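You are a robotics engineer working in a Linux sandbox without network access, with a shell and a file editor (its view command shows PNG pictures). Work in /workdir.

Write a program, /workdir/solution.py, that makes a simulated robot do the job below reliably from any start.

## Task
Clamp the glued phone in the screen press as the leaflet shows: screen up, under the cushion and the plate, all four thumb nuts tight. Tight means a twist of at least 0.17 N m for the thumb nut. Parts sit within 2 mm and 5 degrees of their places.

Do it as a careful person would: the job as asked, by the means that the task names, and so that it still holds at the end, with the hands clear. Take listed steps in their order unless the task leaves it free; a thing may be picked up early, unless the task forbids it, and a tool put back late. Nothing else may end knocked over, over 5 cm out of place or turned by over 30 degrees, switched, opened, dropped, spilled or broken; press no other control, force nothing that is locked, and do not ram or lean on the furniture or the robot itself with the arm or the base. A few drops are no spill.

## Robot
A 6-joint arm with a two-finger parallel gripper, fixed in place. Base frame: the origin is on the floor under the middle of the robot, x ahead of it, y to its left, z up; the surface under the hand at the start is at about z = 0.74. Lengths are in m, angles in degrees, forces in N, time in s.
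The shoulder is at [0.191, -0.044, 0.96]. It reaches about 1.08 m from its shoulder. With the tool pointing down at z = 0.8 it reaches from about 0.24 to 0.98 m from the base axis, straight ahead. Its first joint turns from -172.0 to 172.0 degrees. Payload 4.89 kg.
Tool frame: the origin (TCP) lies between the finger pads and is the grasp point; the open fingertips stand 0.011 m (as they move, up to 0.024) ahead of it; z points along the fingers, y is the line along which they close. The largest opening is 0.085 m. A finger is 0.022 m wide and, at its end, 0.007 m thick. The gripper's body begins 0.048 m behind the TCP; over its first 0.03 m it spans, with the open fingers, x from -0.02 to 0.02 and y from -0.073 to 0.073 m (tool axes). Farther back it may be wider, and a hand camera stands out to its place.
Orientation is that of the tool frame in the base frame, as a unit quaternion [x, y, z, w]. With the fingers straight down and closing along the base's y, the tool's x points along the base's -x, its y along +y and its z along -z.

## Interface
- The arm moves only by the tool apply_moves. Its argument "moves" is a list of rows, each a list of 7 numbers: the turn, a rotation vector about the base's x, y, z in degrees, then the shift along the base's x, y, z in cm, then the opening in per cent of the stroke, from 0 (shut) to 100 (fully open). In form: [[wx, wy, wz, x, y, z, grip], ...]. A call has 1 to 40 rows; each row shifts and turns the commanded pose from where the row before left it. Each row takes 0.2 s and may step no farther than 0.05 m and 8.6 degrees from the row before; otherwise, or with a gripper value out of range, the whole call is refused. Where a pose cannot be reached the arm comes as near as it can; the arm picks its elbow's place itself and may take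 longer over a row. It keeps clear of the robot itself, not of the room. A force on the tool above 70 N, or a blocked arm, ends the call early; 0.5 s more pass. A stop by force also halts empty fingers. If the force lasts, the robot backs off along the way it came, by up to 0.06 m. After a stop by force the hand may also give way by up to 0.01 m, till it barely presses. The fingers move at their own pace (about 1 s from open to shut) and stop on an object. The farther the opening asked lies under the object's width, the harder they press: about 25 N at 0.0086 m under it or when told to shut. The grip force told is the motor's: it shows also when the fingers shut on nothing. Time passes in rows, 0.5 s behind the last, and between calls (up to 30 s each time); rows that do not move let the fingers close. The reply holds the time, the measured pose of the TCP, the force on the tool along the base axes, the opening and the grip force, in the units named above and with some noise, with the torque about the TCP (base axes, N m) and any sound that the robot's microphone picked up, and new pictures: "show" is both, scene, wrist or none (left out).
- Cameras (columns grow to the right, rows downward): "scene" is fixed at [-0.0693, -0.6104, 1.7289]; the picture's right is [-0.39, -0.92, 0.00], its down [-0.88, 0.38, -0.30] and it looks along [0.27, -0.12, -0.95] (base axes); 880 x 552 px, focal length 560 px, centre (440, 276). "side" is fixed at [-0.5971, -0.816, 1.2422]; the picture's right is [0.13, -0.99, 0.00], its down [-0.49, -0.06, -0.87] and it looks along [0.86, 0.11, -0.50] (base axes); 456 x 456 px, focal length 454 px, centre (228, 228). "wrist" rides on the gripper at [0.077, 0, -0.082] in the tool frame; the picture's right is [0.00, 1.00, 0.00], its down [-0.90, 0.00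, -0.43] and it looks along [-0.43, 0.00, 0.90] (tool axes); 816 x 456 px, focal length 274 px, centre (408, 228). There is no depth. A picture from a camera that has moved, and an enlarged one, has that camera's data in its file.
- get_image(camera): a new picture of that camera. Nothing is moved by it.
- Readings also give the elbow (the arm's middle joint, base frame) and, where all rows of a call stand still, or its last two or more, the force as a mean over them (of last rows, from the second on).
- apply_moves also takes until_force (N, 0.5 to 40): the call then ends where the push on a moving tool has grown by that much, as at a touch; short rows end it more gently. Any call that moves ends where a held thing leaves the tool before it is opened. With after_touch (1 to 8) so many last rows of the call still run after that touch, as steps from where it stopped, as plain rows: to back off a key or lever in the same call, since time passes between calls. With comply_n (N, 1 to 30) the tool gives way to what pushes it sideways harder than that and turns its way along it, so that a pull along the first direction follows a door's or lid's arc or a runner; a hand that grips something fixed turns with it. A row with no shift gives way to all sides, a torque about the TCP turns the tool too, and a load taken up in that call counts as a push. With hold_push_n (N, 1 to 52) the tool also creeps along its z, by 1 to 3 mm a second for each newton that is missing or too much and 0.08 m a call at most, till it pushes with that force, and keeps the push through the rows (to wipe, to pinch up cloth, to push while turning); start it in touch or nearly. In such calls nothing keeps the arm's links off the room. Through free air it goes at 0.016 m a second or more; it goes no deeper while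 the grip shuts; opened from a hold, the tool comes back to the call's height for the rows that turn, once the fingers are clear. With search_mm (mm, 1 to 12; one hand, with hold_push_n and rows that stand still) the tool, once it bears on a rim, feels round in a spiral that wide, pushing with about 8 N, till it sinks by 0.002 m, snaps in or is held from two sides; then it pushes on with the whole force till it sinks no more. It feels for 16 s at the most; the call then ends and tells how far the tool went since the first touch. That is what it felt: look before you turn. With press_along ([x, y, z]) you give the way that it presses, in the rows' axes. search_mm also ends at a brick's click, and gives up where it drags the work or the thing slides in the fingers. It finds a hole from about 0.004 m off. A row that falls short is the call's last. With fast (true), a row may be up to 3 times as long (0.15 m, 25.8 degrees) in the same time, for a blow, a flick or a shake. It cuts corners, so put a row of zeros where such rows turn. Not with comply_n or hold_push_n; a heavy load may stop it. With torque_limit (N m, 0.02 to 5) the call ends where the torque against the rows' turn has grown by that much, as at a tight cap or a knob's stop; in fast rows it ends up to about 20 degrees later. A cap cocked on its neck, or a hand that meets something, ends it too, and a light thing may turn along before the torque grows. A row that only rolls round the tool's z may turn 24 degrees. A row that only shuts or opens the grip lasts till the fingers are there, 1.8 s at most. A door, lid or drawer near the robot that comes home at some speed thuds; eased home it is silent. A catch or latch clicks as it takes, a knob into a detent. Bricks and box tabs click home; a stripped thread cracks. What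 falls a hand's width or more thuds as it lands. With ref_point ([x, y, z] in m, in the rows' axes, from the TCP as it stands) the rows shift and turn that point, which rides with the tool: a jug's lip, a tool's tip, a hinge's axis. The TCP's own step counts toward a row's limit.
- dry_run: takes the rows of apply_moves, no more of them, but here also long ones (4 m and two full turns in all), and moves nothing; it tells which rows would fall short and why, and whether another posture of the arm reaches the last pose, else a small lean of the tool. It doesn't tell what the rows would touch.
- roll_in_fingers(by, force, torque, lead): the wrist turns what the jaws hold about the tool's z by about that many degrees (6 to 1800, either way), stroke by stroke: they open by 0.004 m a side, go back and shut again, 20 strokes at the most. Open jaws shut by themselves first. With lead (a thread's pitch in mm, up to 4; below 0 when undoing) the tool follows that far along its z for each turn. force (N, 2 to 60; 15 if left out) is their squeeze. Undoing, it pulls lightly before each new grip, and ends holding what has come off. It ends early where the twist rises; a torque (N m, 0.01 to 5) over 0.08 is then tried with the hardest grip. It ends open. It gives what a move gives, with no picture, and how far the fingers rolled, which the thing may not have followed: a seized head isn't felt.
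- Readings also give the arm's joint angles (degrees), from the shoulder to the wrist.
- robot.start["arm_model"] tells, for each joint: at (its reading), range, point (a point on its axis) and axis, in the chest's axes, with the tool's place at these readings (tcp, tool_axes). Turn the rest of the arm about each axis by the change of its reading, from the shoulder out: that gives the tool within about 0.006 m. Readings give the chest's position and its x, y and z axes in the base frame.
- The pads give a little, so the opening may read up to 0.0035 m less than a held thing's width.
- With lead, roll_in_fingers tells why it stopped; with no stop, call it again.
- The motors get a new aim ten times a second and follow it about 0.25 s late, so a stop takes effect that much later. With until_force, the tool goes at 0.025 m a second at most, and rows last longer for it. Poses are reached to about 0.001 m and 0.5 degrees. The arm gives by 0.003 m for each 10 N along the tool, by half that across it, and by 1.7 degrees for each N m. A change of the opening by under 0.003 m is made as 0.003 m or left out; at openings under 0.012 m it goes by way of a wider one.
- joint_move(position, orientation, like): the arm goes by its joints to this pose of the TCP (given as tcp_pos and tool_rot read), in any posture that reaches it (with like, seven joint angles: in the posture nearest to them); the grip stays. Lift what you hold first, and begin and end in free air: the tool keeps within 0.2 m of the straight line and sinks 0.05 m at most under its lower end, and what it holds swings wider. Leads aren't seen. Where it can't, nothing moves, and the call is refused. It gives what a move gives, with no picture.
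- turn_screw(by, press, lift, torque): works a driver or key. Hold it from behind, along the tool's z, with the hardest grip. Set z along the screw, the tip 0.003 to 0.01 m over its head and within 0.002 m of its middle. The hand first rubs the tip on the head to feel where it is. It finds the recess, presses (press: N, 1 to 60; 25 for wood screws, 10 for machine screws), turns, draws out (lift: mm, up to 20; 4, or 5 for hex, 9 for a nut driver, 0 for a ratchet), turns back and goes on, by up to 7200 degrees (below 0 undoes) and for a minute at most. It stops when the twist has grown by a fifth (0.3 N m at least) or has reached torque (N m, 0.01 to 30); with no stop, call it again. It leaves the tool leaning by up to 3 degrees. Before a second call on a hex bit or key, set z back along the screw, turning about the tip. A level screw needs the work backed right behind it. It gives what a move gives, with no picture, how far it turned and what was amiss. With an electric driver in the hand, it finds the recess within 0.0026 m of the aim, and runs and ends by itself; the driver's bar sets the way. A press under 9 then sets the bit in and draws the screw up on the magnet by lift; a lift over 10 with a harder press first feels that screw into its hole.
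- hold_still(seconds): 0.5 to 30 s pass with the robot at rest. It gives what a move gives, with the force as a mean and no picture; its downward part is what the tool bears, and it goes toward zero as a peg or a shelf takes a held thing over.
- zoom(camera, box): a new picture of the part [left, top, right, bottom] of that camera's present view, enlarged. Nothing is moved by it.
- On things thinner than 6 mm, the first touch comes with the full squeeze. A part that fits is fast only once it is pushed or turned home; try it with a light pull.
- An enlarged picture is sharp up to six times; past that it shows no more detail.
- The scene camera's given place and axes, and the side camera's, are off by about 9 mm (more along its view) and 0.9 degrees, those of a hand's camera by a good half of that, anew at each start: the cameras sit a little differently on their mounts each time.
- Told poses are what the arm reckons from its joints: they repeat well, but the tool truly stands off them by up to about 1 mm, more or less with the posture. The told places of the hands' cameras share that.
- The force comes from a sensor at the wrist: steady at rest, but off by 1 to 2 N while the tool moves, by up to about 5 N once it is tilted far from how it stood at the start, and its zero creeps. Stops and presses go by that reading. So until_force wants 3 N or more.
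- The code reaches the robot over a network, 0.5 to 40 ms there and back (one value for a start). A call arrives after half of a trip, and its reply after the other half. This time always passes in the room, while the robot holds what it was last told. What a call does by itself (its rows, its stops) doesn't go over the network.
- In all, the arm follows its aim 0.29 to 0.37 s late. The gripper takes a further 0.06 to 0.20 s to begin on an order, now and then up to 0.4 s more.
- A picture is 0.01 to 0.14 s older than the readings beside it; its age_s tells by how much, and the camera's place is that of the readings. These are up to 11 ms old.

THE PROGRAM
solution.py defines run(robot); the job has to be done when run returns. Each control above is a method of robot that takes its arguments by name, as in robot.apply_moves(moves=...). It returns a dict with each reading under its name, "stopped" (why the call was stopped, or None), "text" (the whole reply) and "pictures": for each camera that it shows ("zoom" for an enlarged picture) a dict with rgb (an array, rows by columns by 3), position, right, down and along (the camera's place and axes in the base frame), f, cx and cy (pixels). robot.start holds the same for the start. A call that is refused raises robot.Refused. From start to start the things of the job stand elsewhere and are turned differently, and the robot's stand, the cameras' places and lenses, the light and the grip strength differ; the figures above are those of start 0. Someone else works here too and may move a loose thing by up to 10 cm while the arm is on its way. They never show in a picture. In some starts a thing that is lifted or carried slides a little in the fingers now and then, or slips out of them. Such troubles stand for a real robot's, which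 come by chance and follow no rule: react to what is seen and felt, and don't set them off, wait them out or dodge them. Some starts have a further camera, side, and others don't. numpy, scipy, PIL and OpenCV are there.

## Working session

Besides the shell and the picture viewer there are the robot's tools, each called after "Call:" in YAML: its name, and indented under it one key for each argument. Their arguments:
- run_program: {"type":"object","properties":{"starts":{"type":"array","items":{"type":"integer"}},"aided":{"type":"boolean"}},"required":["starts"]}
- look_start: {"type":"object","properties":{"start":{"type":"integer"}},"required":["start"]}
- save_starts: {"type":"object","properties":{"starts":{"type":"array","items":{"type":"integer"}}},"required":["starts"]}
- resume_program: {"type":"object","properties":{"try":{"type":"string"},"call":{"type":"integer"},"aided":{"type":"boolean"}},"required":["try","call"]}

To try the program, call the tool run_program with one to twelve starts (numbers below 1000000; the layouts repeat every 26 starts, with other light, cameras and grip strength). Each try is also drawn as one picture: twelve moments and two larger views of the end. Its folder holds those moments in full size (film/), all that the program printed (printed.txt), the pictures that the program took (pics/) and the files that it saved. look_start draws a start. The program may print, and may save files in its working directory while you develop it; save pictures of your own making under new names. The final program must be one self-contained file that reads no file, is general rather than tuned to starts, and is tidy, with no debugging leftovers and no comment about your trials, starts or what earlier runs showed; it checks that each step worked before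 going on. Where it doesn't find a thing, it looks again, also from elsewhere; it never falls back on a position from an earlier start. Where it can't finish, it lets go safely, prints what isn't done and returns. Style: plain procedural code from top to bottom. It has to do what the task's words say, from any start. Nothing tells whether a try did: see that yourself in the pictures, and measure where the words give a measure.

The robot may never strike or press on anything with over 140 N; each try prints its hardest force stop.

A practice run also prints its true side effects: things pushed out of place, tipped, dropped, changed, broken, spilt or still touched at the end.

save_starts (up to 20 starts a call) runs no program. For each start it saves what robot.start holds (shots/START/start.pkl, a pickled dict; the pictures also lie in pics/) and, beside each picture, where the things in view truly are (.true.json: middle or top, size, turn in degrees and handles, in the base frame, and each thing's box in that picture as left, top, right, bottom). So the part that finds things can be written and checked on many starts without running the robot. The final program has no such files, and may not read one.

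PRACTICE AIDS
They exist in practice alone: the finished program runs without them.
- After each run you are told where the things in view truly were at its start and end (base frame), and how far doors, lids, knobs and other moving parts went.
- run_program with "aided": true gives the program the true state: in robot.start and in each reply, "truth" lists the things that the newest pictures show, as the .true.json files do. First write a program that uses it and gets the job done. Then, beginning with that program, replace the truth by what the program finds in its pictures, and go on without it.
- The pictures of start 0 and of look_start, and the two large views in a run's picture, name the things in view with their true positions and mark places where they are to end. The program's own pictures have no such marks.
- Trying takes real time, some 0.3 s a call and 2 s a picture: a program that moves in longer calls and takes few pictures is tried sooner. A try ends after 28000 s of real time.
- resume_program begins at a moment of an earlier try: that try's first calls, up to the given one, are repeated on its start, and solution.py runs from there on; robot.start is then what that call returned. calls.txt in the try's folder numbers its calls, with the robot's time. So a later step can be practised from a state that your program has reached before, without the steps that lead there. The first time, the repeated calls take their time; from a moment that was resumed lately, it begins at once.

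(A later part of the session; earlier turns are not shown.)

```bash
cd /workdir && cat src/p4.py
```

```text
# ------------------------------------------------------------------- handling

def footprint(kind, pose, margin):
    """Points 5 mm apart that cover the part and a margin round it."""
    x, y = np.meshgrid(*[np.arange(-half - margin, half + margin + 0.001, 0.005) for half in SIZE[kind][:2]])
    return pose[0] + np.stack([x.ravel(), y.ravel()], 1) @ pose[1][:, :2].T


def others_at(points, kind, pose):
    """How much of these points things other than the part itself cover, in square centimetres."""
    outside = np.any(np.abs((points - pose[0]) @ pose[1][:, :2]) > np.array(SIZE[kind][:2]) + 0.007, 1)
    return 0.25 * np.sum(clutter_at(points) * outside)


def grip_pose(kind, pose, turn, lean=0.0, along=0.0):
    """The tool pose that holds a part, with the tool's x axis turned so far from the part's."""
    axes = pose[1] @ tool_axes(turn, lean)
    tip_height = GRIP_HEIGHT[kind] + 0.011 * np.sin(np.radians(lean))
    reach = finger_length(GRIP_WIDTH[kind]) - (0.011 - tip_height) / np.cos(np.radians(lean))
    return pose[0] + pose[1] @ [along, 0, 0.011] - reach * axes[:, 2], axes


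def grips_for(kind, pose, lean=0):
    """The workable ways to grip a part, each as turn, lean and shift along it."""
    if kind == "nut":
        ways = [(turn, lean, 0.0) for turn in range(0, 360, 15)]
    else:
        ways = [(turn, 0.0, along) for turn in (0, 180) for along in (0.0, 0.012, -0.012)[:1 if kind == "plate" else 3]]
    return [way for way in ways if approachable(grip_pose(kind, pose, *way))]


def grip_cost(kind, pose, way):
    tool = grip_pose(kind, pose, *way)
    x, y = np.meshgrid(np.arange(-0.015, 0.016, 0.005), GRIP_WIDTH[kind] / 2 + np.arange(0.005, 0.021, 0.005))
    fingers = np.vstack([tool[0] + np.outer(x, tool[1][:, 0]) + side * np.outer(y, tool[1][:, 1]) for side in (-1, 1)])
    return effort(tool) + 2 * others_at(fingers, kind, pose) + 60 * abs(way[2])


def pick(kind, pose, ways):
    """Takes hold of a part in the best of these ways and lifts it."""
    way = min(ways, key=lambda option: grip_cost(kind, pose, option))
    rise()
    state["opening"] = GRIP_WIDTH[kind] + (0.022 if kind == "plate" else 0.014)
    go(above(grip_pose(kind, pose, *way)))
    clear = UP * (SIZE[kind][2] - GRIP_HEIGHT[kind] + 0.012)
    for _ in range(3):
        go(shifted(grip_pose(kind, pose, *way), clear), 0.0005)
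        seen = measure(wrist_picture(corners(kind, pose)), kind, pose, 0.004)
        if not seen:
            raise Mishap(f"the {kind} is no longer where it was seen")
        moved = apart(seen[0], pose[0])
        pose = (seen[0], pose[1]) if kind == "nut" else seen
        if moved < 0.002:
            break
    tool = grip_pose(kind, pose, *way)
    go(shifted(tool, clear), 0.0004)
    if feel_towards(tool, 0.002) and tool_pose()[0][2] > tool[0][2] + 0.002:
        raise Mishap(f"the fingers met something beside the {kind}")
    set_opening(0.0)
    if abs(state["reading"]["gripper_width"] - GRIP_WIDTH[kind]) > 0.004:
        raise Mishap(f"the fingers didn't close on the {kind}")
    state["seen"][kind] = [other for other in state["seen"][kind] if apart(other[0], pose[0]) > 0.022]
    position = compose(invert(tool_pose()), pose)[0]
    state["held"] = kind, (position * [1, 0, 1], turned([0, -way[1], 0]) @ tool_axes(0))
    rise()


def held_pose():
    return compose(tool_pose(), state["held"][1])


def carrying(pose):
    """The tool pose that puts the held part at a pose."""
    return compose(pose, invert(state["held"][1]))


def check_held(picture):
    """Measures how the part now sits in the fingers."""
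    kind, grip = state["held"]
    guess = compose(picture["tool"], grip)
    pose, share = fit(picture, EDGES[kind], guess, IN_HAND, 0.004)
    if share < 0.6:
        tries = [fit(picture, EDGES[kind], nudged(guess, np.array([x, 0, z, 0, tip, 0])), 2 * IN_HAND, 0.005)
                 for x in (0, -0.007, 0.007) for z in (0, -0.004) for tip in (0, -0.2, 0.2)]
        pose, share = max(tries + [(pose, share)], key=lambda result: result[1])
    if share < 0.4:
        raise Mishap(f"the {kind} doesn't sit well in the fingers")
    state["held"] = kind, compose(invert(picture["tool"]), pose)


def let_go():
    kind, state["held"] = state["held"][0], None
    set_opening(GRIP_WIDTH[kind] + (0.02 if kind == "plate" else 0.012))


def put_down():
    """Sets the held part on a free place of the bench, well within reach."""
    kind, here = state["held"][0], held_pose()
    rise()
    places = [lying(here[0] + distance * direction(angle), yaw_of(here) + turn) for turn in (0, 40, -40)
              for distance in np.arange(0, 0.33, 0.04) for angle in range(0, 360, 20)]
    places.sort(key=lambda place: 0.25 * clutter_at(footprint(kind, place, 0.025)).sum() +
                10 * apart(place[0], here[0]) + 0.02 * abs(wrap(yaw_of(place) - yaw_of(here))))
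    for place in places:
        if approachable(carrying(place)) and grips_for(kind, shifted(place, -0.03 * inward(place[0]))):
            break
    else:
        raise Mishap(f"there is no place to put the {kind} down")
    tool = carrying(place)
    go(above(tool))
    if not feel_towards(shifted(tool, 0.008 * UP), 0.004):
        feel_towards(shifted(tool, -0.004 * UP), 0.001, 3.0)
    let_go()
    state["seen"][kind].insert(0, place)
    rise()


def best_slide(kind, pose, good):
    """The shortest and least cluttered shift that brings a part to a good pose, with some to spare."""
    options, points = [], footprint(kind, pose, 0.01)
    for angle in range(-90, 91, 15):
        way = direction(bearing(inward(pose[0])) + angle)
        length = next((length for length in np.arange(0.01, 0.26, 0.02) if good(shifted(pose, length * way))), None)
        if length is not None and good(shifted(pose, (length + 0.025) * way)):
            length += 0.025
            met = sum(others_at(points + gone * way, kind, pose) for gone in np.linspace(0, length, 6)[1:])
            options.append((met + 30 * length, length * way))
    if not options:
        raise Mishap(f"the {kind} can't be brought within reach")
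    return min(options, key=lambda option: option[0])[1]


def drag_nearer(kind, pose):
    """Slides a flat part that is too far to grip: the shut fingers bear lightly on its top."""
    shift = best_slide(kind, pose, lambda place: grips_for(kind, place))
    top = pose[0] + SIZE[kind][2] * UP
    for lean in range(10, 51, 5):
        tools = [(top - axes @ [-0.007, 0, finger_length(0.0)], axes)
                 for axes in (tool_axes(heading, lean) for heading in range(0, 360, 10))]
        tools = [tool for tool in tools if approachable(tool) and approachable(shifted(tool, shift))]
        if tools:
            break
    else:
        raise Mishap(f"the {kind} is out of reach")
    tool = min(tools, key=lambda option: effort(option) + 20 * arm_for(option)[2])
    rise()
    state["opening"] = STROKE
    go(above(tool))
    seen = measure(wrist_picture(corners(kind, pose)), kind, pose, 0.008)
    if not seen:
        raise Mishap(f"the {kind} is no longer where it was seen")
    tool = shifted(tool, (seen[0] - pose[0]) * [1, 1, 0])
    set_opening(0.0)
    go(shifted(tool, 0.012 * UP))
    if not feel_towards(shifted(tool, -0.006 * UP), 0.001):
        raise Mishap(f"the fingers didn't meet the {kind}")
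    send(rows_through(route(shifted(tool_pose(), shift), 0.005)), hold_push_n=6, press_along=[0, 0, -1])
    state["seen"][kind] = [shifted(pose, shift)]
    rise()


def fetch(kind):
    """Finds a part, brings it nearer if it can't be gripped from straight above, and picks it up."""
    for _ in range(5):
        pose = find(kind)
        if kind == "nut":
            pose = pose[0], np.eye(3)
        ways = grips_for(kind, pose)
        if ways:
            return pick(kind, pose, ways)
        if kind != "nut":
            drag_nearer(kind, pose)
            continue
        ways = next(filter(None, (grips_for(kind, pose, lean) for lean in range(10, 46, 5))), None)
        if not ways:
            break
        pick(kind, pose, ways)
        put_down()
    raise Mishap(f"the {kind} can't be brought within reach")


# ------------------------------------------------------------------ the press

def press_workable(base):
    """Whether the hand can turn all the way round over each stud."""
    return all(workable(with_roll(compose(base, (np.array([x, y, height]), np.eye(3)))[0], roll))
               for x, y in STUDS for height, roll in ((TRAVEL, -160), (0.07, -80), (0.07, 0), (0.07, 80), (0.07, 160)))


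def ready_press():
    """Slides the press, by a stud or by the plate's handle, till all of its studs can be worked on."""
    for _ in range(5):
        base = state["base"]
        if press_workable(base):
            return
        shift = best_slide("base", base, press_workable)
        if "plate" in state["done"]:
            tools = [grip_pose("plate", shifted(base, SEAT["plate"] * UP), turn) for turn in (0, 180)]
        else:
            stud = max((stud_place(index, 0.038 + finger_length(0.0)) for index in range(4)), key=lambda at: at @ shift)
            tools = [(stud, tool_axes(heading)) for heading in range(0, 360, 30)]
        tools = [tool for tool in tools if approachable(tool) and approachable(shifted(tool, shift))]
        if not tools:
            break
        tool = min(tools, key=effort)
        rise()
        state["opening"] = 0.036
        go(above(tool))
        if feel_towards(tool, 0.003):
            raise Mishap("the fingers met something on the press")
        set_opening(0.0)
        send(rows_through(route(shifted(tool, shift), 0.005)), until_force=35)
        set_opening(0.036)
        note_base(shifted(base, shift))
        look_at_press()
    raise Mishap("the press can't be brought within reach")


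def seat_of(kind, turn=0):
    return lying(state["base"][0], yaw_of(state["base"]) + turn, SEAT[kind])


def lower_onto(seat, entry):
    """Lowers the held part into its seat; where it catches on the way in, the hand feels for the way."""
    tool = carrying(seat)
    go(above(tool))
    start = shifted(tool, (entry - height_of(seat) + 0.004) * UP)
    if feel_towards(start, 0.003):
        return False
    go(start, 0.0004)
    feel_towards(shifted(tool, -0.004 * UP), 0.001)
    if tool_pose()[0][2] > tool[0][2] + 0.0015:
        send(STILL * 2, hold_push_n=8, search_mm=4)
    return tool_pose()[0][2] < tool[0][2] + 0.002


def place(kind):
    """Puts the held part in the press. First a picture from beside the press shows both of them."""
    side = 0.16 if kind == "plate" else 0.12
    for _ in range(3):
        options = [(turn, shifted(above(tool), sign * side * tool[1][:, 1]))
                   for turn, tool in ((turn, carrying(seat_of(kind, turn))) for turn in (0, 180))
                   for sign in (-1, 1) if approachable(tool)]
        options = [option for option in options if workable(option[1])]
        if not options:
            raise Mishap(f"the {kind} can't be brought over the press")
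        turn, view = min(options, key=lambda option: effort(option[1]) + apart(option[1][0], tool_pose()[0]))
        travel(view)
        picture = wrist_picture()
        check_held(picture)
        picture["held"] = kind, compose(picture["tool"], state["held"][1])
        base, share = fit(picture, edges_of("base"), state["base"], ON_BENCH, 0.005)
        if share < 0.4 or max(map(apart, corners("base", base), corners("base", state["base"]))) > 0.003:
            raise Mishap("the press has been moved")
        if lower_onto(seat_of(kind, turn), STUD_TOP if kind == "plate" else 0.033):
            return let_go()
    raise Mishap(f"the {kind} doesn't go into the press")


def is_seated(kind):
    """Looks whether the part lies in its place in the press."""
    state["done"].append(kind)
    try:
        picture = look_at_press()
    finally:
        state["done"].pop()
    seat = seat_of(kind)
    pose, share = fit(picture, SEATED[kind], seat, NEAR_SEAT, 0.004)
    if share > 0.5 and apart(pose[0], seat[0]) < 0.002 and abs(pose[0][2] - seat[0][2]) < 0.003 and \
            np.linalg.norm(rotation_between(pose[1], seat[1])) < 3:
        return True
    state["seen"][kind].insert(0, pose)
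    return False


def put_in(kind):
    ready_press()
    fetch(kind)
    place(kind)
    if not is_seated(kind):
        raise Mishap(f"the {kind} doesn't lie right in the press")
    state["done"].append(kind)


# ------------------------------------------------------------------- the nuts

def over_stud(index, height, roll):
    """The tool pose that grips a nut on this stud, with the nut's underside at this height."""
    grip_height = GRIP_HEIGHT["nut"] + finger_length(GRIP_WIDTH["nut"])
    return with_roll(at_height(state["studs"][index], height + grip_height), roll)


def start_nut(index):
    """Puts the held nut on a stud and turns it till the thread has taken."""
    for _ in range(3):
        hover = with_roll(stud_place(index, TRAVEL), -ROLL_LIMIT)
        travel(shifted(hover, -0.07 * hover[1][:, 0]))
        check_held(wrist_picture(corners("nut", held_pose())))
        guess = lying(stud_place(index), 0.0)
        stud, share = fit(wrist_picture([stud_place(index, STUD_TOP)]), STUD, guess, ON_BENCH, 0.0025)
        if share < 0.5:
            raise Mishap("the press has been moved")
        state["studs"][index] = stud[0]
        if lower_onto(lying(stud[0], yaw_of(hover), NUT_ON_TIP), STUD_TOP):
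            break
    else:
        raise Mishap("the nut doesn't go onto its stud")
    here, axis = tool_pose(), held_pose()[0]
    turns = [turned(-UP * angle) for angle in np.arange(8, 2 * ROLL_LIMIT + 1, 8)]
    send(rows_through([compose((axis - turn @ axis, turn), here) for turn in turns]), hold_push_n=4)
    here = tool_pose()
    if not feel_towards(shifted(here, 0.004 * UP), 0.0005, 3.0):
        raise Mishap("the nut's thread didn't take")
    go(here)
    state["heights"][index] = NUT_ON_TIP - PITCH * 2 * ROLL_LIMIT / 360
    let_go()


def roll_rows(angle, sink=0.0):
    """Rows that only roll the tool about its own axis, and follow a thread down it."""
    count = int(abs(angle) / 23.5) + 1
    axis = tool_pose()[1][:, 2]
    return [np.r_[angle * axis, sink * axis] / count] * count


def run_down(index):
    """Spins the nut down its stud, stroke by stroke, till it is just short of the plate."""
    while state["heights"][index] > SEAT["nut"] + 0.0005:
        height = state["heights"][index]
        send(roll_rows(-ROLL_LIMIT - joints()[6]))
        go(over_stud(index, height, -ROLL_LIMIT), 0.0006)
        set_opening(GRIP_WIDTH["nut"] - 0.005)
        if not holds("nut"):
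            raise Mishap("the nut isn't between the fingers")
        start = joints()[6]
        angle = min(ROLL_LIMIT - start, 360 * (height - SEAT["nut"] - 0.0003) / PITCH)
        stopped = send(roll_rows(angle, PITCH * angle / 360), torque_limit=0.1)
        state["heights"][index] = SEAT["nut"] if stopped else height - PITCH * (joints()[6] - start) / 360
        set_opening(GRIP_WIDTH["nut"] + 0.01)


def reach_nut(index):
    """Brings the open fingers round the nut on this stud. Tells whether there is one."""
    for again in (False, True):
        if again:
            look_at_press()
        rise()
        state["opening"] = GRIP_WIDTH["nut"] + 0.014
        roll = np.clip(joints()[6], -ROLL_LIMIT, 0)
        go(with_roll(stud_place(index, TRAVEL), roll))
        guess = lying(stud_place(index), 0.0, state["heights"][index])
        nut, share = fit(wrist_picture(corners("nut", guess)), EDGES["nut"], guess, ON_STUD, 0.004)
        if share > 0.5:
            state["studs"][index] = nut[0]
            tool = over_stud(index, state["heights"][index], roll)
            go(shifted(tool, 0.02 * UP), 0.0005)
            if feel_towards(tool, 0.003):
                raise Mishap("the fingers met something beside a nut")
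            return True
    return False


def put_nut_on(index):
    if state["heights"][index] is not None and not reach_nut(index):
        state["heights"][index] = None
    if state["heights"][index] is None:
        look_at_press()
        ready_press()
        fetch("nut")
        start_nut(index)
    run_down(index)


def tighten(index, torque):
    """Turns a nut till the twist has risen to the torque. Gives how far it turned."""
    if not reach_nut(index):
        raise Mishap("a nut isn't on its stud")
    turn = 0.0
    for _ in range(4):
        state["reading"] = state["robot"].roll_in_fingers(by=330, force=15, torque=torque, lead=1000 * PITCH)
        turn += state["reading"]["fingers rolled"]
        state["heights"][index] = SEAT["nut"]
        if "twist" in (state["reading"]["stopped"] or ""):
            return turn
    raise Mishap("a nut turns without getting tight")


# -------------------------------------------------------------------- the job

def make_safe():
    """Puts down what the hand holds, or else opens it a little, and lifts it clear."""
    if state["held"]:
        try:
            put_down()
        except Mishap as trouble:
            print(f"Putting a part down failed: {trouble}.")
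    if state["held"]:
        feel_towards(shifted(tool_pose(), -height_of(held_pose()) * UP), 0.002)
        let_go()
    set_opening(min(STROKE, state["reading"]["gripper_width"] + 0.01))
    rise()


def attempt(step, *arguments):
    """Does a step, and after a mishap does it anew from a fresh look at the press."""
    for tries in range(6):
        try:
            if tries:
                make_safe()
                if step is not calibrate:
                    look_at_press()
            return step(*arguments)
        except (Mishap, state["robot"].Refused) as trouble:
            print(f"Mishap: {trouble}.")
    raise Mishap("it failed six times")


def begin(robot):
    start = robot.start
    chest = np.array(start["chest position"]), Rotation.from_matrix(np.array(start["chest axes"]).T).as_matrix()
    state.clear()
    state.update(robot=robot, reading=start, chest=chest, hub=chest[0] + chest[1] @ start["arm_model"]["point"][0],
                 bench=0.74, opening=STROKE, held=None, base=None, done=[], seen={}, boards=[],
                 studs=[None] * 4, heights=[None] * 4, clutter=np.ones((281, 281), np.float32),
                 mount_error=np.zeros(6), scene_error=np.zeros(3))
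    wrist = picture_from(start["pictures"]["wrist"])
    state["lens"] = {key: wrist[key] for key in ("size", "f", "centre")}
    state["mount"] = compose(invert(tool_pose()), wrist["pose"])


def survey():
    scene = scene_picture()
    state["middle"] = scene_middle(scene)
    survey_bench(scene)
    scan_scene(scene, SIZE)
    swing_to(bearing(state["middle"] - state["hub"]) - 18)


def run(robot):
    begin(robot)
    left = ["phone", "cushion", "plate", "nuts put on", "nuts tightened"]
    try:
        survey()
        attempt(calibrate)
        for kind in ("phone", "cushion", "plate"):
            attempt(put_in, kind)
            left.pop(0)
        for index in range(4):
            attempt(put_nut_on, index)
        left.pop(0)
        for index in range(4):
            attempt(tighten, index, SNUG)
        # Tightening one nut eases the others, so go round till none of them gives any more.
        for _ in range(6):
            if max([attempt(tighten, index, TIGHT) for index in range(4)]) < 12:
                left.pop(0)
                break
    except (Mishap, robot.Refused) as trouble:
        print(f"Giving up: {trouble}.")
    try:
        make_safe()
        travel(drawn_in(at_height(tool_pose()[0], 0.2), 0.0))
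    except (Mishap, robot.Refused) as trouble:
        print(f"The hand couldn't be lifted away: {trouble}.")
    print("Not done: " + ", ".join(left) + "." if left else "The phone is clamped and all four nuts are tight.")
```

```bash
cd /workdir && cat src/dev.py x1.py; ls; ls runs
```

```text
# ---- dev instrumentation
import functools, pickle, time as _time
_log = open('log.txt', 'w'); _depth = [0]; _n = [0]
def log(*a): print(f"{state.get('reading', {}).get('time_s', 0):7.1f}", '  ' * _depth[0], *a, file=_log, flush=True)
def _f(x):
    if isinstance(x, tuple) and len(x) == 2 and isinstance(x[1], np.ndarray) and x[1].shape == (3, 3):
        t = min(tilt_of(x), 180 - tilt_of(x))
        return f"({x[0][0]:.4f},{x[0][1]:.4f},{x[0][2]:.4f} y{yaw_of(x):.1f} t{t:.1f})"
    if isinstance(x, (tuple, list)): return '[' + ' '.join(map(_f, x[:6])) + ']'
    if isinstance(x, dict): return 'pic' + str(x.get('n', ''))
    if isinstance(x, np.ndarray): return str(np.round(x, 4).tolist()) if x.size < 10 else f'<{len(x)}>'
    if isinstance(x, (float, np.floating)): return f'{x:.4g}'
    return getattr(x, '__name__', str(x))
def _trace(name, enter=True):
    fn = globals()[name]
    @functools.wraps(fn)
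    def w(*a, **k):
        if enter: log(name, *map(_f, a))
        _depth[0] += 1
        try: r = fn(*a, **k)
        except Exception as e:
            log('!!', name, repr(e)[:200]); raise
        finally: _depth[0] -= 1
        if not enter: log(name, *map(_f, a), '->', _f(r))
        elif r is not None: log('<-', _f(r))
        return r
    globals()[name] = w
_fit, _send, _go, _wp, _sm, _ch = fit, send, go, wrist_picture, solve_mount, check_held
def wrist_picture(points=None):
    p = _wp(points); _n[0] += 1; p['n'] = _n[0]
    cv2.imwrite(f'w{_n[0]:03d}.jpg', p['rgb'][..., ::-1].astype(np.uint8), [cv2.IMWRITE_JPEG_QUALITY, 97])
    pickle.dump(({k: v for k, v in p.items() if k != 'rgb'}, {k: v for k, v in state.items() if k not in ('robot', 'reading', 'clutter')}), open(f'w{_n[0]:03d}.pkl', 'wb'))
    return p
def fit(picture, edges, guess, slack, reach):
    pose, share = _fit(picture, edges, guess, slack, reach)
    d = compose(invert(guess), pose)
    log(f"fit w{picture.get('n')} e{len(edges)} s{slack[2]:g} share {share:.2f} d", np.round(d[0] * 1e3, 1), np.round(Rotation.from_matrix(d[1]).as_rotvec(degrees=True), 1), _f(pose))
    return pose, share
def send(rows, **o):
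    r = _send(rows, **o); q = state['reading']
    if o or r: log('send', len(rows), o, _f(tool_pose()), 'F', q['contact_force'], 'w', q['gripper_width'], (r or '')[:70])
    return r
def go(end, within=0.003):
    t = state['reading']['time_s']; c = state.get('calls', 0); _go(end, within); h = tool_pose()
    log('go', _f(end), 'miss', np.round((h[0] - end[0]) * 1e3, 1), round(float(np.linalg.norm(rotation_between(h[1], end[1]))), 2), f"{state['reading']['time_s'] - t:.1f}s j7 {joints()[6]:.0f} cl {clearance(end):.3f}")
def solve_mount(v):
    _sm(v); log('mount', np.round(state['mount_error'] * 1e3, 2), 'bench', round(state['bench'], 5), _f(state['base']))
def check_held(p):
    _ch(p); log('held', _f(state['held'][1]), 'w', state['reading']['gripper_width'])
for _name in 'survey calibrate swing_to find pick put_down drag_nearer ready_press place is_seated put_in start_nut run_down reach_nut put_nut_on tighten make_safe look_at_press lower_onto'.split(): _trace(_name)
for _name in 'sightings best_slide'.split(): _trace(_name, False)
_run = run
def run(robot):
    t = _time.time(); _run(robot); print(f"sim {state['reading']['time_s']:.0f}s real {_time.time() - t:.0f}s pics {_n[0]}")

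def jm(end, n):
    for angles in np.linspace(joints(), end, n + 1)[1:]:
        position, axes = pose_at(angles)
        try:
            state["reading"] = state["robot"].joint_move(position=position.tolist(), orientation=Rotation.from_matrix(axes).as_quat().tolist(), like=angles.tolist())
            print('ok', state['reading']['time_s'], joints().round(), state['reading']['stopped'])
        except state['robot'].Refused as e:
            print('refused', angles.round(), e); return
def run(robot):
    begin(robot)
    if joints()[1] < -45:
        q = joints(); q[0] = 0; jm(q, 3)
        jm([0, *TUCKED, 0], 3)
        jm([-80, *TUCKED, 0], 3)
        return
    state['boards'] = []
    go(with_roll(np.array([0.2, -0.7, 0.9]), 0))
    for z in (.762, .845):
        for r in (.5, .6, .66, .72, .78, .84, .9):
            lo, hi = -90, -130
            for k in range(7):
                m = (lo + hi) / 2
                a = with_roll(state['hub'] * [1, 1, 0] + r * direction(-80) + UP * z, 0)
                P = [a] + [with_roll(state['hub'] * [1, 1, 0] + r * direction(b) + UP * z, 0) for b in np.linspace(-80, m, 6)[1:]]
                t = robot.dry_run(moves=[[*map(float, x[:3]), *map(float, 100 * x[3:]), 100] for x in rows_through(P)])['text']
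                if 'would fall short' in t: hi = m; why = t
                else: lo = m
            sw, _, _, balls = arm_for(with_roll(state['hub'] * [1, 1, 0] + r * direction(lo) + UP * z, 0))
            print(z, r, round(lo, 1), 'j1', round(sw, 1), [round(float(apart(c, (-.075, -.174))), 3) for c, _ in balls[3:9]], why[17:90] if hi > -130 else '')
__pycache__
ba.py
ba2.py
cs.py
devlib.py
e1.py
e2.py
e3.py
e4.py
e5.py
mk.sh
pics
q6.pkl
r2.py
rect.py
runs
shots
solution.py
src
start0
survey.py
survey.txt
survey2.py
t1.py
t2.py
t3.py
t4.py
t5.py
t6.py
v
x1.py
003_start0
004_start6
005_start6
006_start1
006_start21
007_start6
008_start1
008_start6
009_start0
009_start1
```

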